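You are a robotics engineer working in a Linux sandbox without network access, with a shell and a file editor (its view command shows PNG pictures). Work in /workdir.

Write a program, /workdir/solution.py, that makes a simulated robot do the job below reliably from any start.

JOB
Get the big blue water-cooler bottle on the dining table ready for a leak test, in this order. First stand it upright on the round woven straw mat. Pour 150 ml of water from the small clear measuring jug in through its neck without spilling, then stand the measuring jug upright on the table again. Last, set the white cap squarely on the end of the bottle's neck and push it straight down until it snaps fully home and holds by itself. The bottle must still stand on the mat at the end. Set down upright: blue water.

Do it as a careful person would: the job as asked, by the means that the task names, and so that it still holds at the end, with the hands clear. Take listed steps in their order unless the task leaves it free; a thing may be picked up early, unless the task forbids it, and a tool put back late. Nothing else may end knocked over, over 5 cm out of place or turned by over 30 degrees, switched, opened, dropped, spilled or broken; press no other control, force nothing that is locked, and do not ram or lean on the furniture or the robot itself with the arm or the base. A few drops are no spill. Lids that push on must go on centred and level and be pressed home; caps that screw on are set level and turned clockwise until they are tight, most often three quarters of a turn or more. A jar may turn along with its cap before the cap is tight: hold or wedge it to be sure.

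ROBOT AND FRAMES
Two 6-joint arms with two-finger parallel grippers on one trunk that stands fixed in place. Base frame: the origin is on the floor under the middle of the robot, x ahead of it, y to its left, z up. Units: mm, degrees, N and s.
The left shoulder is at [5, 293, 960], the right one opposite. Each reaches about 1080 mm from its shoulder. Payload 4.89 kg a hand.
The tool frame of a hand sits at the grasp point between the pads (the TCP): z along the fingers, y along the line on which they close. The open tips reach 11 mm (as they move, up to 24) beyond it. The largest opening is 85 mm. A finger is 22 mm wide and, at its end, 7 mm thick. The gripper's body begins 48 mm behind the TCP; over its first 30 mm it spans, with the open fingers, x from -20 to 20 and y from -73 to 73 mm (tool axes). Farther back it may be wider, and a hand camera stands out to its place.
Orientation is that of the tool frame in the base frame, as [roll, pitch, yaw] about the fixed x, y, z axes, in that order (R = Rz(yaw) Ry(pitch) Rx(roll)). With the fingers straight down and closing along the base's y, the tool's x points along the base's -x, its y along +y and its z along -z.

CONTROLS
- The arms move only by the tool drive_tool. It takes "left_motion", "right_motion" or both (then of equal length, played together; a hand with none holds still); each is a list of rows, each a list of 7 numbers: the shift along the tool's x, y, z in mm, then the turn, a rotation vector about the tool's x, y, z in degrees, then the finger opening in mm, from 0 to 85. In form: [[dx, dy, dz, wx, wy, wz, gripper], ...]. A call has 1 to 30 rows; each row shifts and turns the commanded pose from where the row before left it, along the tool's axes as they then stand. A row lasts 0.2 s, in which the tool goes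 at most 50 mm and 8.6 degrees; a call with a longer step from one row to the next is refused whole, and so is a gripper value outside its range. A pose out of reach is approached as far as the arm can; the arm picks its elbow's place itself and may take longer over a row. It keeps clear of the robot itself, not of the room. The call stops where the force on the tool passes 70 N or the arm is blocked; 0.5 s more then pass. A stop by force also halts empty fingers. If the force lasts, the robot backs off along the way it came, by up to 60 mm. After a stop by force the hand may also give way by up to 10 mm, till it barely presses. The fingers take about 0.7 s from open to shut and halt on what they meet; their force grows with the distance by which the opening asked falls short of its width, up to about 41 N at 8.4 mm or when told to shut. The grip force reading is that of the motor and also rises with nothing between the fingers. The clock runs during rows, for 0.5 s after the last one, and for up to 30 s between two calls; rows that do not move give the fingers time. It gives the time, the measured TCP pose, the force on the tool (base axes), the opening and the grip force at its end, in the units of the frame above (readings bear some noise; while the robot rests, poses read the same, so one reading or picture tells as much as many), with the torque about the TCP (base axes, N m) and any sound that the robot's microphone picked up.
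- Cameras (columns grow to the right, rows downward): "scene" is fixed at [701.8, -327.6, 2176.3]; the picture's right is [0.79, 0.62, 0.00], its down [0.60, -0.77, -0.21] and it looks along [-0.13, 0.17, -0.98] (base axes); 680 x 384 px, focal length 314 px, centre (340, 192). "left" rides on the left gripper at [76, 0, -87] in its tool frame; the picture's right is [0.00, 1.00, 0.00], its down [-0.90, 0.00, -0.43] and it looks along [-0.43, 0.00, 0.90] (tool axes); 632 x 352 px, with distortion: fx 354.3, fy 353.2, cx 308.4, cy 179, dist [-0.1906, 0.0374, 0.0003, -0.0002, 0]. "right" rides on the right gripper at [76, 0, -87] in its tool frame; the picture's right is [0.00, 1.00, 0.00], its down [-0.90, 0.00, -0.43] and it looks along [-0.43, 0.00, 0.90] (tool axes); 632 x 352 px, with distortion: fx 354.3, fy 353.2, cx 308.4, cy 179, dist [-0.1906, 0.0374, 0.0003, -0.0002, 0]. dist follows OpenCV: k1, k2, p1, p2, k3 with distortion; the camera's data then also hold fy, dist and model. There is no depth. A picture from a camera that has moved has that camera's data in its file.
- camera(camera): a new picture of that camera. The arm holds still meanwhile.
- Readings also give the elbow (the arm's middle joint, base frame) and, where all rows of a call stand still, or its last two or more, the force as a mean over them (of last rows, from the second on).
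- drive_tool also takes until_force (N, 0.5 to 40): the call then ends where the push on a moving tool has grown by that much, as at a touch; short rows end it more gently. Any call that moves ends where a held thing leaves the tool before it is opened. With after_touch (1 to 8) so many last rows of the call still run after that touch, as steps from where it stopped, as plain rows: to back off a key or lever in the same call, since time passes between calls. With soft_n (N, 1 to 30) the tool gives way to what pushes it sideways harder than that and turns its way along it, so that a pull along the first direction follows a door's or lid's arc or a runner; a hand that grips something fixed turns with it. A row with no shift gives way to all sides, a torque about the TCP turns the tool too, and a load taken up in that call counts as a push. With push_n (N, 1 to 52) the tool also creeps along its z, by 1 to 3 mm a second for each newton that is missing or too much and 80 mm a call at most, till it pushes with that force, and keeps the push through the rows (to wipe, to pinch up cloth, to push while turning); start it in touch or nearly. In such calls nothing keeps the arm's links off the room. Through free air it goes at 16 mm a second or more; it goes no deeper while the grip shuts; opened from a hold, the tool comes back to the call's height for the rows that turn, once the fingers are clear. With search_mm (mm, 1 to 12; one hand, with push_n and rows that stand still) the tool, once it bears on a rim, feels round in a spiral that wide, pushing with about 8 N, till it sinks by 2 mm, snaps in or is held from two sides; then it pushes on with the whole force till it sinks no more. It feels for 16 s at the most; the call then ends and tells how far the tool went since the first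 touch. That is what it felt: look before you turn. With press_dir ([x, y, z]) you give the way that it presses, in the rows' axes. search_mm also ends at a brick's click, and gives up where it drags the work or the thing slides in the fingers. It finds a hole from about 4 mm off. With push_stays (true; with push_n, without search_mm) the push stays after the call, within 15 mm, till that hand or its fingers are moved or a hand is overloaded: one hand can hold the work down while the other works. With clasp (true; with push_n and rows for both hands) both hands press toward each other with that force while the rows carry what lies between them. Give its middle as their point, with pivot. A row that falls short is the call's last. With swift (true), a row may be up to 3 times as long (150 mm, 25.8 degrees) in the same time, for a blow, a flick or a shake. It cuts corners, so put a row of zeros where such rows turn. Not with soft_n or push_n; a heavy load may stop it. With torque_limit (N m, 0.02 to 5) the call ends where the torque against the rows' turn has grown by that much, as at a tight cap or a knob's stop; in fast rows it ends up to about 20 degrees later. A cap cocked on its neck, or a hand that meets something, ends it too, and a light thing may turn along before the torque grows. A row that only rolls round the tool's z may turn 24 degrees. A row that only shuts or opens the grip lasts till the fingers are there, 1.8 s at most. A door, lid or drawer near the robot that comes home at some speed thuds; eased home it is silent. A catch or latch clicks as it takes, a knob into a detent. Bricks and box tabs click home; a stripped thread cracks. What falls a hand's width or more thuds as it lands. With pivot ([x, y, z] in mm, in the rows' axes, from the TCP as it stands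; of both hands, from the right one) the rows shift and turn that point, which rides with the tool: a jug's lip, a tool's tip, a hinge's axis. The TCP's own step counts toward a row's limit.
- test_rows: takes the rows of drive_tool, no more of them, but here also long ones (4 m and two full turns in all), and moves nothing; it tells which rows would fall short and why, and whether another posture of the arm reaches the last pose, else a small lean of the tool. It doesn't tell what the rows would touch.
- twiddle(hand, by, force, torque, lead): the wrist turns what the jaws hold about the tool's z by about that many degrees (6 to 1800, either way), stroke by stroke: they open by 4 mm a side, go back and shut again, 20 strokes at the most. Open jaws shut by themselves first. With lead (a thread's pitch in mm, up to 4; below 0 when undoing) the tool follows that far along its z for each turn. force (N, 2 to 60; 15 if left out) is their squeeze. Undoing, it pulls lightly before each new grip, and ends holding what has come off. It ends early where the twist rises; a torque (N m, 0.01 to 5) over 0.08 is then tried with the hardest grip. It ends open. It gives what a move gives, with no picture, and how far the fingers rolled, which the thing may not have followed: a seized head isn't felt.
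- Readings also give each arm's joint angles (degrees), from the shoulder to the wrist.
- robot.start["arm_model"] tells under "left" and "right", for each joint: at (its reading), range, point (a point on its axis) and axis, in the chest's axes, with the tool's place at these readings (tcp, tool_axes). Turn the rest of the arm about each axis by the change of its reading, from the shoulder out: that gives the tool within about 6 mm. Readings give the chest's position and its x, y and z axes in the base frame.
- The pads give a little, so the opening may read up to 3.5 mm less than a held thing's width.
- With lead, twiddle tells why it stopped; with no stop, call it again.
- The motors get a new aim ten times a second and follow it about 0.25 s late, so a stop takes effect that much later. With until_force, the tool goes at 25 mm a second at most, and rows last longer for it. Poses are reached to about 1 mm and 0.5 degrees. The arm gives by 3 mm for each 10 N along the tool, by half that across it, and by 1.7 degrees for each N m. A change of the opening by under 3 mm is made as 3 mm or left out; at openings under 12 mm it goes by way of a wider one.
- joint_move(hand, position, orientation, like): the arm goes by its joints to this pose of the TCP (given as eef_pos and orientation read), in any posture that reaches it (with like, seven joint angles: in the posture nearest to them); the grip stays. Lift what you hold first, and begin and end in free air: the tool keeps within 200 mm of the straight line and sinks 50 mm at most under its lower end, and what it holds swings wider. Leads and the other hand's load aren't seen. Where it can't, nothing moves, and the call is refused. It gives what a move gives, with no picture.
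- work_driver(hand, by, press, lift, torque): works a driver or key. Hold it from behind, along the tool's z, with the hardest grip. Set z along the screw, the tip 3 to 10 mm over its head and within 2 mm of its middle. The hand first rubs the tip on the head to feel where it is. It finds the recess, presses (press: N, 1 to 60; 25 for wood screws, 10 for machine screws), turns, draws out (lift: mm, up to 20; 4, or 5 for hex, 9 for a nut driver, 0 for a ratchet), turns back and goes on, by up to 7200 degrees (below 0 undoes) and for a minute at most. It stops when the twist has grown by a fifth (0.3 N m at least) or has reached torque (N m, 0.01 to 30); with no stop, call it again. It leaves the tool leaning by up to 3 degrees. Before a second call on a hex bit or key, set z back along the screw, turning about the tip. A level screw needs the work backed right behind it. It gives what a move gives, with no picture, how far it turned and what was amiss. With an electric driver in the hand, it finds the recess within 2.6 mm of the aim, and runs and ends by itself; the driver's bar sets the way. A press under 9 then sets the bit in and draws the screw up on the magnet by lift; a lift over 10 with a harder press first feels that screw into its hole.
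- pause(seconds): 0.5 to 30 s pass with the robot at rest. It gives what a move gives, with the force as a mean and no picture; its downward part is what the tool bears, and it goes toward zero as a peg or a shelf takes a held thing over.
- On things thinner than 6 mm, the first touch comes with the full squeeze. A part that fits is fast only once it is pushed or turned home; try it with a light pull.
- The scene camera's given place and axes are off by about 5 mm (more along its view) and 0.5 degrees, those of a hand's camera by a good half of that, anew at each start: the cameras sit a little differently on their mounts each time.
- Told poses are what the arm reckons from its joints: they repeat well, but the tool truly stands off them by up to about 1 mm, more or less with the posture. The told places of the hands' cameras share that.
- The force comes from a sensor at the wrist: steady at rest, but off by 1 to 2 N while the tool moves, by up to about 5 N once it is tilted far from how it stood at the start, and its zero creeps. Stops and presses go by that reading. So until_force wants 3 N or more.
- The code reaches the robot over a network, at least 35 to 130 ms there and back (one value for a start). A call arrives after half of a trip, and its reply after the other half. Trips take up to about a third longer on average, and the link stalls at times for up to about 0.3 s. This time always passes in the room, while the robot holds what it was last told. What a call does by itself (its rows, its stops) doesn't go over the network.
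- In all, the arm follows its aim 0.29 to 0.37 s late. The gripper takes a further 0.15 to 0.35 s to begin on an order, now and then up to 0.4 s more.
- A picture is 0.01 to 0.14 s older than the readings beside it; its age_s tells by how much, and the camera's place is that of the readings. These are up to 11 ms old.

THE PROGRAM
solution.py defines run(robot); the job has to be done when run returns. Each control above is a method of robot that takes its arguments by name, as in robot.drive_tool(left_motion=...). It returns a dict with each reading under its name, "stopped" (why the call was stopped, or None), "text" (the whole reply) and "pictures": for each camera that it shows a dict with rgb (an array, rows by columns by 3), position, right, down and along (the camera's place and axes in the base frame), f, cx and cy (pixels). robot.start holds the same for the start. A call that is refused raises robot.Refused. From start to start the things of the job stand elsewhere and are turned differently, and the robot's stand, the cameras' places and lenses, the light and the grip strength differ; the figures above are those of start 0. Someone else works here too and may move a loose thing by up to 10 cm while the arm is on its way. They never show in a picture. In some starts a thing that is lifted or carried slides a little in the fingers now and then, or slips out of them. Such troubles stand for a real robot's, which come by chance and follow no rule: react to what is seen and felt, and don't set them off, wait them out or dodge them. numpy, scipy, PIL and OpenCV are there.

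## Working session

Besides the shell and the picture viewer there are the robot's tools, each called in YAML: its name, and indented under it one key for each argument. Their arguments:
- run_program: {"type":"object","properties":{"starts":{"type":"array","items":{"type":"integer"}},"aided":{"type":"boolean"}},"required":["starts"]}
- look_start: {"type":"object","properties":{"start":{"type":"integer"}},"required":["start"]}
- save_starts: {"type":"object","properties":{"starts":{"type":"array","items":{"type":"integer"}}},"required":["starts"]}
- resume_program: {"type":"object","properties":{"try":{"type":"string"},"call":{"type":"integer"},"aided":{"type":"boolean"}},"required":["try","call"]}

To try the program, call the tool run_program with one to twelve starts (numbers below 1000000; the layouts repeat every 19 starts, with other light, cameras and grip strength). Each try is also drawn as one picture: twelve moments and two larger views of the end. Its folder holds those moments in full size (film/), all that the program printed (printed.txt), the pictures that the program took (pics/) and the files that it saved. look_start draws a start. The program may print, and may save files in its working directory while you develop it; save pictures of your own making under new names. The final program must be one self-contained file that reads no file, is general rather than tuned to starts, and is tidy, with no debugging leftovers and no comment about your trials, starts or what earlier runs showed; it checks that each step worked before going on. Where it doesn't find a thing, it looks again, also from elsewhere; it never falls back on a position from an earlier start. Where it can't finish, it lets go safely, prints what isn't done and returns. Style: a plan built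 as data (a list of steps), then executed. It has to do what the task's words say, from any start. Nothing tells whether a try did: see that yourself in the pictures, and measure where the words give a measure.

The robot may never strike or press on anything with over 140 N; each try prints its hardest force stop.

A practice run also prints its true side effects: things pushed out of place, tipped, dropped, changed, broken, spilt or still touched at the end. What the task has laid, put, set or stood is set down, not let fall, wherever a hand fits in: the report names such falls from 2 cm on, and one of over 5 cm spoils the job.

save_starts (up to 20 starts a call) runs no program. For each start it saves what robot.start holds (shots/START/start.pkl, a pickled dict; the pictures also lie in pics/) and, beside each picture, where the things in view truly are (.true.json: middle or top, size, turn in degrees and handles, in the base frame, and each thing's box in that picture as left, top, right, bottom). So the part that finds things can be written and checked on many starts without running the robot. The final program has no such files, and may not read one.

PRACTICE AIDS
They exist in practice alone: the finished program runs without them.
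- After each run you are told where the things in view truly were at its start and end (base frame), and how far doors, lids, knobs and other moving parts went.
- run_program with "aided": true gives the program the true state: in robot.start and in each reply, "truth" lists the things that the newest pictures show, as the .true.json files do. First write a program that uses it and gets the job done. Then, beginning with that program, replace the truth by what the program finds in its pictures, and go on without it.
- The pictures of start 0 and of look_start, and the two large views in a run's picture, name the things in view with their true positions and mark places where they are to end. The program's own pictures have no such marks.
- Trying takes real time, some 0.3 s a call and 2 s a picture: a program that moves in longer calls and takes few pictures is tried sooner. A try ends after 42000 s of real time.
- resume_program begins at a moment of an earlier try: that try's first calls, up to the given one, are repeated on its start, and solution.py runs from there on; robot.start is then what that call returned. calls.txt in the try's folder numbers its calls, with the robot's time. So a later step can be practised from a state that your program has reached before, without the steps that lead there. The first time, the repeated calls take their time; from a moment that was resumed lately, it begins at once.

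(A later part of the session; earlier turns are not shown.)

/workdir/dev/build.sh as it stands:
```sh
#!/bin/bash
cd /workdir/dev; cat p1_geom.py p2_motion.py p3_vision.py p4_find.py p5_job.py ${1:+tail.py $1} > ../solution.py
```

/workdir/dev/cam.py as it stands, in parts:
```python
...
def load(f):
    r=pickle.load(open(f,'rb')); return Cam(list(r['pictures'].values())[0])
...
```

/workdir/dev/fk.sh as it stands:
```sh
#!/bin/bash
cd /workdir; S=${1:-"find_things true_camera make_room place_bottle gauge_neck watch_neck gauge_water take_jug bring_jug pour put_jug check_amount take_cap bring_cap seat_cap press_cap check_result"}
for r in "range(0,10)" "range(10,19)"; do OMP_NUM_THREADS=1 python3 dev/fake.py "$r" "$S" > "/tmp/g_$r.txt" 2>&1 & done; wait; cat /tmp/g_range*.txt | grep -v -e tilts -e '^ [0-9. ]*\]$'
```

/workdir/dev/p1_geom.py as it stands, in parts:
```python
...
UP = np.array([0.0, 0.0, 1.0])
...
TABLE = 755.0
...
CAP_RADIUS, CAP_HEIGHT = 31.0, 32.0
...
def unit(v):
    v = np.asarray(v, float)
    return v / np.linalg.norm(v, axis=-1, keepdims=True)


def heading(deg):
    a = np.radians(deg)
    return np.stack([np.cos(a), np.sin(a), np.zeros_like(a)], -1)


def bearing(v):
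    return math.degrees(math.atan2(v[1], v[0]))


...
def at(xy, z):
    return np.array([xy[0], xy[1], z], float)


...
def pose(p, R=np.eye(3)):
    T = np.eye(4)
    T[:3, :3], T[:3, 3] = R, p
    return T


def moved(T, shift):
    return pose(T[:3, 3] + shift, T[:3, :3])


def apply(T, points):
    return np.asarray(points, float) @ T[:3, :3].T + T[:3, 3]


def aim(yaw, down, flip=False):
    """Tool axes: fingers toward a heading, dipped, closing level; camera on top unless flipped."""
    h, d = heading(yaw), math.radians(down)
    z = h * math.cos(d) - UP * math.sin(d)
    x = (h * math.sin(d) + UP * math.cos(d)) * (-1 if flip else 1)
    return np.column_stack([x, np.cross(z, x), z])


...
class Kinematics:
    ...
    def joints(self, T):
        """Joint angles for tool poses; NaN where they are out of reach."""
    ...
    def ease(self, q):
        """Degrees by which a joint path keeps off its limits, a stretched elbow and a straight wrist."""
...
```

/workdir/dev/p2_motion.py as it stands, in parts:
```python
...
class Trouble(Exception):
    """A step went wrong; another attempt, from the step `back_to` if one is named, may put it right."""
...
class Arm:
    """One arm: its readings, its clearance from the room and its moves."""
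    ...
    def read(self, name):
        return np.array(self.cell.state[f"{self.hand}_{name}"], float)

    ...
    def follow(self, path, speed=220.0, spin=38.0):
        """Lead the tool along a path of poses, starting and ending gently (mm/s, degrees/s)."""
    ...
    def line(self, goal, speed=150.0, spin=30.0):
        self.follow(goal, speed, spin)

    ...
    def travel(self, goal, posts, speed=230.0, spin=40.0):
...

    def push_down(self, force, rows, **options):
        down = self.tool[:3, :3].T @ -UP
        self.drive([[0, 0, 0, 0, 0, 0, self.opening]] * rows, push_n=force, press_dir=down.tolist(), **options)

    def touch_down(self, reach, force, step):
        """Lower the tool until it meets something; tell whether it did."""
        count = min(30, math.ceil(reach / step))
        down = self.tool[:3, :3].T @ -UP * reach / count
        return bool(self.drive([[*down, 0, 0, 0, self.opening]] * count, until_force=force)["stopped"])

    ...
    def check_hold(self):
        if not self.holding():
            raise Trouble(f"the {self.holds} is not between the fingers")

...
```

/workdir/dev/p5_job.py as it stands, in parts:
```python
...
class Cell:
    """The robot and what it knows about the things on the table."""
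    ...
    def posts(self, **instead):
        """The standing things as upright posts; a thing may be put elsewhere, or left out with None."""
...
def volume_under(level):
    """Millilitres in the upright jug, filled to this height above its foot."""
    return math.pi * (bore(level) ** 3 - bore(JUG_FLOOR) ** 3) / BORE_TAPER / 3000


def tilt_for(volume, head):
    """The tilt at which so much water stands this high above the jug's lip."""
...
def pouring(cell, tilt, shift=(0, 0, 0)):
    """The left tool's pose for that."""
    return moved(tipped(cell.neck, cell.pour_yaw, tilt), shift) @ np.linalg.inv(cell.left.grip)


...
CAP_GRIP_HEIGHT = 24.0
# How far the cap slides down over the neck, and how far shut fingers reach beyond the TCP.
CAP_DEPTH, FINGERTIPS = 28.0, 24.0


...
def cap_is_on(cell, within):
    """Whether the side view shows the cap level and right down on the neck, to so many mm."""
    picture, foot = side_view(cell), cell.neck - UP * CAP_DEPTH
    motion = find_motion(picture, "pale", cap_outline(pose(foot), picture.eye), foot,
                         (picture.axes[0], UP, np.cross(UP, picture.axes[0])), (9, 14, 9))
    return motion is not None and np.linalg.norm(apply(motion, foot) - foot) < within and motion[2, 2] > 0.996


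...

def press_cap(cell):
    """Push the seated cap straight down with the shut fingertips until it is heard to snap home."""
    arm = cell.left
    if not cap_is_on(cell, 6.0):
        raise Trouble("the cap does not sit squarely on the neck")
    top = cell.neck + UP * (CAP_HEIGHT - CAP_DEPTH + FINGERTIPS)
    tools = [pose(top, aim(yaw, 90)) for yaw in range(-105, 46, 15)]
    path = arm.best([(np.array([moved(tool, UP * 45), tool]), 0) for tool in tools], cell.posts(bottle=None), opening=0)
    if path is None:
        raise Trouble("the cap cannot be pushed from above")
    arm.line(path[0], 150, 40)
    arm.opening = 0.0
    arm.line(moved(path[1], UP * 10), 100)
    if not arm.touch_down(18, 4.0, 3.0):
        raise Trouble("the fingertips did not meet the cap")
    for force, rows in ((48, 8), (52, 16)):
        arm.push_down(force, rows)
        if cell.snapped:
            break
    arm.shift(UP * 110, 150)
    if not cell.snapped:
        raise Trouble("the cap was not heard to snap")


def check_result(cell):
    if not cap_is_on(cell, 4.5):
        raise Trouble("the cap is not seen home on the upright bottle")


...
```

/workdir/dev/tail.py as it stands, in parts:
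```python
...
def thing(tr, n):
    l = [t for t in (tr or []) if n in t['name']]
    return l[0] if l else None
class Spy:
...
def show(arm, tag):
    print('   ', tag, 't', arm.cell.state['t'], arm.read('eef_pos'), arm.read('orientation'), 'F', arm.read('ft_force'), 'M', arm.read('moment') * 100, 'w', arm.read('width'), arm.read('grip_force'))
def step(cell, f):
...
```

```bash
cd /workdir; cat > /tmp/t1.py <<'E'
import sys,pickle,numpy as np
sys.path.insert(0,'/workdir'); import solution as S
L=pickle.load(open('/workdir/dev/layouts.pkl','rb'))
class R: pass
for n in range(19):
    r=R(); r.start=pickle.load(open(f'/workdir/shots/{n}/start.pkl','rb')); c=S.Cell(r)
    m=L[n]['mat']; out=[]
    for arm in c.arms:
        for down in (90,80,70,60):
            best=max((arm.kin.ease(arm.kin.joints(np.array([S.pose(S.at(m,1264+h),S.aim(yaw,down)) for h in (0,40)]))),yaw) for yaw in range(-180,180,15))
            out.append(f'{best[0]:4.0f}/{best[1]:4d}')
        out.append('|')
    print(n,np.round(m),*out)
E
python3 /tmp/t1.py; cat runs/015_start7/printed.txt | cut -c1-260 | tail -30
```

```text
0 [595. 107.]   26/ 165   39/ -60   46/ -75   50/ -75 |   -1/ 165   -1/ 165   22/  60   35/  75 |
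1 [543. 124.]   39/ 165   47/ -75   55/ -75   50/ -75 |   -1/ 165    6/  60   27/  75   35/  90 |
2 [541.  72.]   32/ 165   43/ -75   52/ -75   52/ -75 |   -1/ 165   22/  60   37/  75   43/  90 |
3 [641. 235.]   28/ 165   39/ -60   49/ -60   51/ -60 |   -1/ 165   -1/ 165   -1/ 165   -1/ 165 |
4 [575. 194.]   39/ 165   48/ -60   53/ -75   52/ -60 |   -1/ 165   -1/ 165   -1/ 165   22/  75 |
5 [559. 181.]   41/ 165   48/ -75   55/ -75   51/ -60 |   -1/ 165   -1/ 165   11/  60   29/  75 |
6 [766.  38.]   -1/ 165   -1/ 165   -1/ 165   22/ -45 |   -1/ 165   -1/ 165   -1/ 165    9/  45 |
7 [552.  26.]   22/ 165   36/ -75   47/ -75   50/ -75 |    8/ 165   28/  75   41/  75   46/  90 |
8 [572. 167.]   37/ 165   45/ -75   53/ -75   49/ -60 |   -1/ 165   -1/ 165   12/  60   29/  75 |
9 [566. 123.]   34/ 165   43/ -75   52/ -75   50/ -75 |   -1/ 165   -1/ 165   22/  75   36/  75 |
10 [541.  53.]   30/ 165   41/ -75   51/ -75   52/ -75 |    2/ 165   25/  75   39/  75   45/  90 |
11 [624.  80.]   11/ 165   30/ -60   39/ -60   49/ -75 |   -1/ 165   -1/ 165   21/  60   33/  75 |
12 [551. 124.]   37/ 165   46/ -75   54/ -75   50/ -75 |   -1/ 165    3/  45   25/  75   35/  75 |
13 [542. 144.]   41/ 165   49/ -75   56/ -75   50/ -75 |   -1/ 165   -1/ 165   23/  75   33/  75 |
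14 [553. 145.]   39/ 165   47/ -75   55/ -75   50/ -75 |   -1/ 165   -1/ 165   20/  75   34/  75 |
15 [581.  94.]   27/ 165   38/ -75   48/ -75   51/ -75 |   -1/ 165    4/  45   24/  75   39/  75 |
16 [589. 256.]   41/ 165   49/ -60   57/ -60   50/ -60 |   -1/ 165   -1/ 165   -1/ 165   -1/ 165 |
17 [544. 194.]   45/ 165   51/ -75   58/ -75   52/ -60 |   -1/ 165   -1/ 165   11/  60   29/  75 |
18 [596. 287.]   41/ 165   49/ -60   56/ -60   49/ -60 |   -1/ 165   -1/ 165   -1/ 165   -1/ 165 |
       [554.0, 31.0, 1226.0] 0 [1209.0, 1242.0] [554.0, 31.0, 998.0] 0
    up [-1.   0.2 11.3] t 181.9 [ 553.9   32.2 1272.4] [-179.1  -45.5  -91. ] F [-0.1 -1.2  0.8] M [16.  1. -2.] w 61.6 21.1
OFFSET [-1.5, -4.5, 0]
    hover [-1.8 -4.4  5.5] t 183.8 [ 553.1   27.6 1266.6] [-179.1  -45.5  -91. ] F [ 0.1 -0.8  1. ] M [15.  3. -4.] w 61.6 20.8
       185.4 ["stopped in row 5 (left hand): the force on the tool changed by as much as was asked; the commanded pose now lies on the row's line, as far along as the tool got"]
    touch True [-1.6 -4.  -0.3] t 185.4 [ 553.3   28.  1260.8] [-179.1  -45.5  -91. ] F [-0.5 -1.8  0.9] M [23. -2.  3.] w 61.6 20.8
       [553.0, 27.0, 1253.0] 1 [1237.0, 1269.0] [554.0, 32.0, 998.0] 0
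       202.7 ['the left tool went since the first touch: [-5.7, -1.4, 0.6]']
    search [-7.2 -5.4  0.2] t 202.7 [ 547.5   26.7 1261.3] [-178.7  -45.8  -91.4] F [ 0.3 -4.1  5.7] M [17. -6. -7.] w 61.6 20.8
       [547.0, 26.0, 1254.0] 1 [1237.0, 1270.0] [553.0, 34.0, 999.0] 1
    up [-7.4 -4.4 10.7] t 204.6 [ 547.4   27.7 1271.8] [-178.8  -45.8  -91.4] F [-0.2 -1.7  1.1] M [24.  0. -2.] w 61.6 21.5
OFFSET [-7, 0, 0]
    hover [-6.7 -0.   4.8] t 206.4 [ 548.4   31.7 1265.9] [-179.9  -45.   -90.6] F [-0.4 -1.6  1.7] M [29. -3.  2.] w 61.6 20.9
       208.0 ["stopped in row 5 (left hand): the force on the tool changed by as much as was asked; the commanded pose now lies on the row's line, as far along as the tool got"]
    touch True [-6.8 -0.1  0.3] t 208.0 [ 548.2   31.8 1261.4] [-179.5  -45.4  -90.9] F [-0.4 -1.4  1.9] M [25. -2.  2.] w 61.6 20.7
       [548.0, 31.0, 1254.0] 1 [1237.0, 1270.0] [553.0, 32.0, 998.0] 0
       227.0 ['the left tool went since the first touch: [5.4, 0.5, -28.4]', 'stopped in row 2 (left hand): it sank and bears again, or is held from two sides; the commanded pose is now the measured one']
    search [ -1.7   0.5 -28. ] t 227.0 [ 553.3   32.6 1233.1] [-179.4  -45.9  -91.8] F [-0.4 -1.5  2.3] M [22. -4.  5.] w 61.6 20.8
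       [553.0, 31.0, 1225.0] 0 [1209.0, 1242.0] [553.0, 32.0, 998.0] 0
    up [-2.   0.5 11.1] t 228.9 [ 553.    32.6 1272.2] [-179.5  -45.9  -91.7] F [-0.5 -1.6  1.4] M [26. -3.  2.] w 61.6 21.0
OFFSET [3, 5, 0]
    hover [2.9 4.9 5.9] t 230.8 [ 557.9   37.  1267. ] [-179.4  -45.9  -90.8] F [-0.6 -1.8  1.6] M [30. -3.  4.] w 61.6 20.3
       232.4 ["stopped in row 5 (left hand): the force on the tool changed by as much as was asked; the commanded pose now lies on the row's line, as far along as the tool got"]
    touch True [ 3.   4.6 -0.1] t 232.4 [ 557.9   36.7 1261. ] [-179.3  -45.9  -90.8] F [-0.2 -1.6  2. ] M [26. -1.  2.] w 61.6 20.8
       [557.0, 36.0, 1253.0] 0 [1237.0, 1269.0] [553.0, 32.0, 998.0] 0
       253.6 ['the left tool went since the first touch: [-4.4, -4.5, -27.8]', 'stopped in row 2 (left hand): it sank and bears again, or is held from two sides; the commanded pose is now the measured one']
    search [ -1.5   0.2 -28.3] t 253.6 [ 553.4   32.3 1232.8] [-179.3  -45.8  -90.8] F [ 0.1 -1.6  2.4] M [25. -2.  2.] w 61.6 21.1
       [553.0, 31.0, 1225.0] 0 [1209.0, 1242.0] [553.0, 32.0, 998.0] 0
    up [-1.8  0.1 11.8] t 255.5 [ 553.1   32.1 1272.9] [-179.3  -45.7  -90.8] F [-0.2 -1.6  0.5] M [18.  0. -2.] w 61.6 20.9
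cap_test call 92 t 255.5 wall 362 {'bottle': [2.0, -0.1], 'mat': [0.7, -0.3], 'jug': [-0.8, -0.9]}
```

```bash
cd /workdir; cat runs/014_start7/printed.txt | cut -c1-250 | tail -42; sed -n 1,60p dev/e11.py | cut -c1-200
```

```text
['stopped', 'text', 't', 'left_eef_pos', 'left_orientation', 'left_ft_force', 'left_moment', 'left_width', 'left_grip_force', 'left_joint angles', 'left_elbow', 'right_eef_pos', 'right_orientation', 'right_ft_force', 'right_moment', 'right_width', 'r
OFFSET [0, 0, 0]
    hover [ 0.3 -0.1  7.2] t 154.5 [ 555.2   31.8 1268.3] [-179.4  -45.4  -90.7] F [-0.3 -1.7  1.6] M [29. -2.  2.] w 57.2 5.1
       [555.0, 30.0, 1260.0] 0 [1244.0, 1276.0] [553.0, 31.0, 998.0] 0
       156.2 ["stopped in row 5 (left hand): the force on the tool changed by as much as was asked; the commanded pose now lies on the row's line, as far along as the tool got"]
    touch True [ 0.1 -0.5  0. ] t 156.2 [ 555.    31.5 1261.1] [-179.3  -45.5  -90.8] F [-0.3 -1.4  1.3] M [22. -2.  1.] w 61.6 20.8
       157.4 ["stopped in row 3 (left hand): the force on the tool changed by as much as was asked; the commanded pose now lies on the row's line, as far along as the tool got"]
    touch True [ 0.1 -0.5 -0.4] t 157.4 [ 555.1   31.5 1260.7] [-179.4  -45.5  -90.7] F [-0.2 -1.4  1.7] M [21. -1.  1.] w 61.6 20.6
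       158.5 ["stopped in row 3 (left hand): the force on the tool changed by as much as was asked; the commanded pose now lies on the row's line, as far along as the tool got"]
    touch True [-0.1 -0.4 -0.4] t 158.5 [ 554.9   31.6 1260.7] [-179.4  -45.5  -90.7] F [-0.2 -1.7  1.6] M [22. -1.  0.] w 61.6 20.7
       [554.0, 30.0, 1253.0] 0 [1237.0, 1269.0] [553.0, 31.0, 998.0] 0
       164.9 ['the left tool went since the first touch: [-0.9, 0.9, -27.4]', 'stopped in row 2 (left hand): it sank and bears again, or is held from two sides; the commanded pose is now the measured one']
    search [ -1.2   0.5 -27.8] t 164.9 [ 553.8   32.5 1233.3] [-179.4  -45.6  -90.8] F [ 0.1 -0.7  1.6] M [11. -3.  0.] w 61.6 20.9
       [553.0, 31.0, 1226.0] 0 [1209.0, 1242.0] [553.0, 31.0, 998.0] 0
cap_test call 70 t 164.9 wall 43 {'bottle': [2.0, 0.9], 'mat': [0.7, -0.3], 'jug': [-0.8, -0.9]}
ST = '/workdir/runs/012_start7/st_062_bring_cap.pkl'
def capinfo(cell):
    cell.right.view(); t = thing(cell.robot.truth, ' cap'); print('      ', t['centre'], t['tilt'], t['foot_top_z'], thing(cell.robot.truth, 'gallon')['centre'], thing(cell.robot.truth, 'gallon')['til
def cap_test(cell):
    L = cell.left; top = cell.place['bottle'] + UP * BOTTLE_HEIGHT
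    def foot(): return L.held[:3, 3] - top
    yaw = bearing(L.held[:3, 0])
    for off in ([2, 0, 0], [-1.5, 4.5, 0], [-1.5, -4.5, 0], [-7, 0, 0], [3, 5, 0]):
        print('OFFSET', off)
        L.opening = 55
        L.line(cap_poses(cell, top + UP * 5 + off, [yaw])[0], 60); show(L, f'hover {foot()}')
        hit = L.touch_down(foot()[2] + 20, 5, 2.5); show(L, f'touch {hit} {foot()}')
        capinfo(cell)
        if hit:
            down = (L.tool[:3, :3].T @ -UP).tolist()
            L.drive([[0, 0, 0, 0, 0, 0, L.opening]] * 2, push_n=4, search_mm=9, press_dir=down); show(L, f'search {foot()}'); capinfo(cell)
        for i in range(2):
          if foot()[2] < 5:
            up = L.tool[:3, :3].T @ UP * (12 - foot()[2]) / 6
            L.drive([[*up, 0, 0, 0, L.opening]] * 6); show(L, f'up {foot()}')
def run(robot):
    cell = begin(robot, ST)
    step(cell, cap_test)
```

```bash
cd /workdir; cat runs/013_start7/printed.txt | cut -c1-250 | tail -32; cat dev/e10.py | cut -c1-200 | tail -40
```

```text
    push 10 t 170.1 [ 554.9   32.  1264.5] [-179.6   -0.2  -90.4] F [ 1.  -0.3 10.7] M [-3. -3.  3.] w 22.4 0.8
       {'name': 'water jug cap', 'centre': [553.0, 32.0, 1225.0], 'size': [62.0, 62.0, 32.0], 'yaw': 78.0, 'tilt': 0, 'foot_top_z': [1209.0, 1241.0]} [553.0, 31.0, 998.0]
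       172.4 ['heard: snap']
    push 20 t 172.4 [ 554.5   32.  1263.4] [-179.4   -0.4  -90.4] F [ 0.2 -2.6 20.5] M [ -6. -10.   4.] w 23.2 2.4
       {'name': 'water jug cap', 'centre': [553.0, 32.0, 1224.0], 'size': [62.0, 62.0, 32.0], 'yaw': 78.0, 'tilt': 0, 'foot_top_z': [1208.0, 1240.0]} [553.0, 32.0, 998.0]
    push 30 t 174.7 [ 554.4   31.9 1263.3] [-179.2   -0.4  -90.4] F [-0.3 -0.1 31.1] M [5. 3. 3.] w 23.6 4.4
       {'name': 'water jug cap', 'centre': [553.0, 31.0, 1224.0], 'size': [62.0, 62.0, 32.0], 'yaw': 78.0, 'tilt': 0, 'foot_top_z': [1208.0, 1240.0]} [553.0, 31.0, 998.0]
    push 40 t 177.6 [ 554.1   32.  1262.8] [-178.8   -0.5  -90.4] F [ 0.6 -2.6 41. ] M [ 3. -3.  4.] w 24.4 8.5
       {'name': 'water jug cap', 'centre': [553.0, 32.0, 1224.0], 'size': [62.0, 62.0, 32.0], 'yaw': 78.0, 'tilt': 0, 'foot_top_z': [1208.0, 1240.0]} [553.0, 32.0, 998.0]
    push 50 t 179.9 [ 553.7   32.  1262.6] [-178.5   -0.5  -90.4] F [ 0.2 -3.1 50.5] M [  8. -19.   3.] w 25.6 10.4
       {'name': 'water jug cap', 'centre': [553.0, 32.0, 1224.0], 'size': [62.0, 62.0, 32.0], 'yaw': 78.0, 'tilt': 0, 'foot_top_z': [1208.0, 1240.0]} [553.0, 32.0, 998.0]
       180.9 ['stopped in row 2 (left hand): the held thing left the tool; the commanded pose is now the measured one']
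Traceback (most recent call last):
  File "solution.py", line 1319, in run
    step(cell, cap_test)
    ~~~~^^^^^^^^^^^^^^^^
  File "solution.py", line 1275, in step
    f(cell)
    ~^^^^^^
  File "solution.py", line 1316, in cap_test
    L.shift(UP * 50); capinfo(cell)
    ~~~~~~~^^^^^^^^^
  File "solution.py", line 309, in shift
    self.follow(moved(self.tool, by), speed)
    ~~~~~~~~~~~^^^^^^^^^^^^^^^^^^^^^^^^^^^^^
  File "solution.py", line 301, in follow
    raise Trouble(f"the {self.hand} arm was stopped: {stopped}")
<run_path>.Trouble: the left arm was stopped: stopped in row 2 (left hand): the held thing left the tool; the commanded pose is now the measured one
def run(robot):
    cell = begin(robot)
    for f in (find_things, true_camera, make_room, place_bottle, gauge_neck, watch_neck, gauge_water, take_jug, bring_jug, return_jug, take_cap, bring_cap):
        step(cell, f); report(cell, f)
```

```bash
cd /workdir/dev; python3 - <<'E'
s=open('p5_job.py').read()
old=s[s.index("def press_cap(cell):"):s.index("def check_result(cell):")]
new='''def press_cap(cell):
    """Push the seated cap straight down with the shut fingertips until it is heard to snap home."""
    arm = cell.left
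    if not cap_is_on(cell, 6.0):
        raise Trouble("the cap does not sit squarely on the neck")
    top, choices = cell.neck + UP * (CAP_HEIGHT - CAP_DEPTH), []
    for yaw, down in itertools.product(range(-105, 46, 15), (90, 65, 55, 45)):
        R = aim(yaw, down)
        tool = pose(top - R @ [0 if down == 90 else -FINGER_WIDTH / 2, 0, FINGERTIPS], R)
        choices.append((np.array([moved(tool, UP * 40), tool]), (90 - down) / 100))
    path = arm.best(choices, cell.posts(bottle=None), opening=0)
    if path is None:
        raise Trouble("the cap cannot be pushed from above")
    arm.travel(path[0], cell.posts())
    arm.opening = 0.0
    arm.line(moved(path[1], UP * 10), 100)
    met = arm.touch_down(18, 4.0, 3.0)
    for force, rows in ((32, 6), (52, 12)):
        if met and not cell.snapped:
            arm.push_down(force, rows, GIVE)
    arm.follow([path[0], moved(path[0], heading(bearing(arm.kin.base - top)) * 130)], 150)
    if not cell.snapped:
        raise Trouble("the cap was not heard to snap")


'''
s=s.replace(old,new)
s=s.replace('''# How far the cap slides down over the neck, and how far shut fingers reach beyond the TCP.
CAP_DEPTH, FINGERTIPS = 28.0, 24.0
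''','''# How far the cap slides down over the neck; how far shut fingers reach beyond the TCP, and their width.
CAP_DEPTH, FINGERTIPS, FINGER_WIDTH = 28.0, 24.0, 22.0
# How readily the arm gives along the tool's axes; a push that allows for it has no sideways part.
GIVE = (0.5, 0.5, 1.0)
''')
open('p5_job.py','w').write(s)
s=open('p2_motion.py').read()
s=s.replace('''    def push_down(self, force, rows, **options):
        down = self.tool[:3, :3].T @ -UP
''','''    def push_down(self, force, rows, give=1.0, **options):
        down = unit(self.tool[:3, :3].T @ -UP * give)
''')
open('p2_motion.py','w').write(s)
E
cat > e14.py <<'E'
import os
DRY = True
class Logged:
    def __init__(s, f, g=None): s.f = f; s.g = g or f; s.__name__ = f.__name__
    def __eq__(s, o): return o is s.f or o is s
    def __call__(s, cell):
        g = lambda c: s.g(c); g.__name__ = s.__name__
        step(cell, g); report2(cell, s.f)
def report2(cell, f):
    if f is true_camera: print('    mount', cell.left.mount * [1, 1, 1, 10, 10, 10])
    if f is gauge_water: print('    volume', round(cell.volume, 1), 'top view', round(volume_under(cell.water[2] - TABLE), 1))
    if f in (seat_cap, check_result):
        t = thing(cell.robot.truth, ' cap'); print('    cap', t and (t['centre'], t['tilt'], t['foot_top_z']), 'neck', cell.neck)
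def dry_pour(cell):
    arm = cell.left
    arm.line(pouring(cell, tilt_for(cell.volume, 0) - 7), 40, 10); arm.check_hold(); cell.rest = cell.volume
_Cell = Cell
class Cell(_Cell):
    def __init__(s, robot): _Cell.__init__(s, robot); robot.cell = s
_push = Arm.push_down
def push_logged(s, force, *a, **k):
    _push(s, force, *a, **k); show(s, f'push {force}')
Arm.push_down = push_logged
_fm = find_motion
def find_motion(picture, tint, outline, pivot, axes, reach):
    t = time.process_time(); m = _fm(picture, tint, outline, pivot, axes, reach)
    print('      motion', reach, None if m is None else (apply(m, pivot) - pivot, Rotation.from_matrix(m[:3, :3]).as_rotvec(degrees=True)), 'cpu', round(time.process_time() - t, 2)); return m
PLAN = [p._replace(action=Logged(p.action, dry_pour if DRY and p.action is pour else None)) for p in PLAN]
_run = run
def run(robot): _run(Spy(robot))
E
./build.sh; ./fk.sh | cut -c1-200; ./build.sh e14.py; python3 -c "import sys; sys.path.insert(0,'/workdir'); import solution"
```

```text
 0 0 20 27 57 74 80 95 107 117 125 141 144 161 166 173 188 188 | room (-4, 'put_jug:left') ease (22, 'true_camera') pics 25 cpu 1 {} [595. 107.]
 1 0 19 27 59 72 78 88 100 110 118 134 138 149 153 161 176 176 | room (-4, 'put_jug:left') ease (5, 'true_camera') pics 25 cpu 1 {} [543. 124.]
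 2 0 20 27 55 68 74 84 97 106 114 130 134 145 149 157 172 172 | room (-4, 'put_jug:left') ease (14, 'place_bottle') pics 25 cpu 1 {} [541.  72.]
 3 0 19 56 87 104 110 123 137 146 154 170 176 188 192 200 215 215 | room (-4, 'put_jug:left') ease (20, 'place_bottle') pics 27 cpu 1 {} [641. 235.]
 4 0 19 28 57 70 76 86 99 108 116 131 136 148 152 160 174 174 | room (-4, 'put_jug:left') ease (21, 'place_bottle') pics 25 cpu 1 {} [575. 194.]
 5 0 19 27 56 69 75 86 100 110 118 134 137 153 157 165 179 179 | room (-4, 'put_jug:left') ease (6, 'true_camera') pics 25 cpu 1 {} [559. 181.]
 6 0 20 33 63 73 79 91 104 114 122 138 142 160 164 172 186 186 | room (-4, 'put_jug:left') ease (22, 'true_camera') pics 25 cpu 1 {} [766.  38.]
 7 0 20 27 57 74 79 91 105 114 122 138 143 155 159 167 182 182 | room (-4, 'put_jug:left') ease (19, 'true_camera') pics 25 cpu 1 {} [552.  26.]
 8 0 20 28 60 73 79 91 104 113 121 137 140 153 157 164 179 179 | room (-4, 'put_jug:left') ease (21, 'true_camera') pics 25 cpu 1 {} [572. 167.]
 9 0 20 28 58 71 77 87 100 109 118 133 137 149 153 161 175 176 | room (-4, 'put_jug:left') ease (18, 'true_camera') pics 25 cpu 1 {} [566. 123.]
10 0 20 27 56 73 78 90 103 114 122 138 143 155 159 167 182 182 | room (-4, 'put_jug:left') ease (21, 'true_camera') pics 25 cpu 1 {} [541.  53.]
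11 0 19 27 57 73 79 90 103 115 123 140 144 162 166 174 188 188 | room (-4, 'put_jug:left') ease (17, 'true_camera') pics 25 cpu 1 {} [624.  80.]
12 0 20 27 59 72 78 87 99 109 117 133 136 147 152 159 174 174 | room (-4, 'put_jug:left') ease (21, 'true_camera') pics 25 cpu 1 {} [551. 124.]
13 0 20 27 56 70 75 86 99 109 117 133 139 150 154 162 177 177 | room (-4, 'put_jug:left') ease (13, 'true_camera') pics 25 cpu 1 {} [542. 144.]
14 0 19 27 56 70 75 86 99 109 117 133 139 150 154 162 177 177 | room (-4, 'put_jug:left') ease (18, 'gauge_water') pics 25 cpu 1 {} [553. 145.]
15 0 19 27 57 74 79 90 103 113 121 137 141 153 157 165 180 180 | room (-4, 'put_jug:left') ease (14, 'true_camera') pics 25 cpu 1 {} [581.  94.]
16 0 19 55 87 100 106 116 129 139 147 163 167 177 182 189 205 205 | room (-4, 'put_jug:left') ease (19, 'place_bottle') pics 27 cpu 1 {} [589. 256.]
17 0 20 27 56 70 75 86 99 108 117 132 137 149 153 161 176 176 | room (-4, 'put_jug:left') ease (21, 'true_camera') pics 25 cpu 1 {} [544. 194.]
18 0 19 55 87 101 107 120 132 141 149 165 169 181 185 192 207 207 | room (-4, 'put_jug:left') ease (20, 'place_bottle') pics 27 cpu 1 {} [596. 287.]
```

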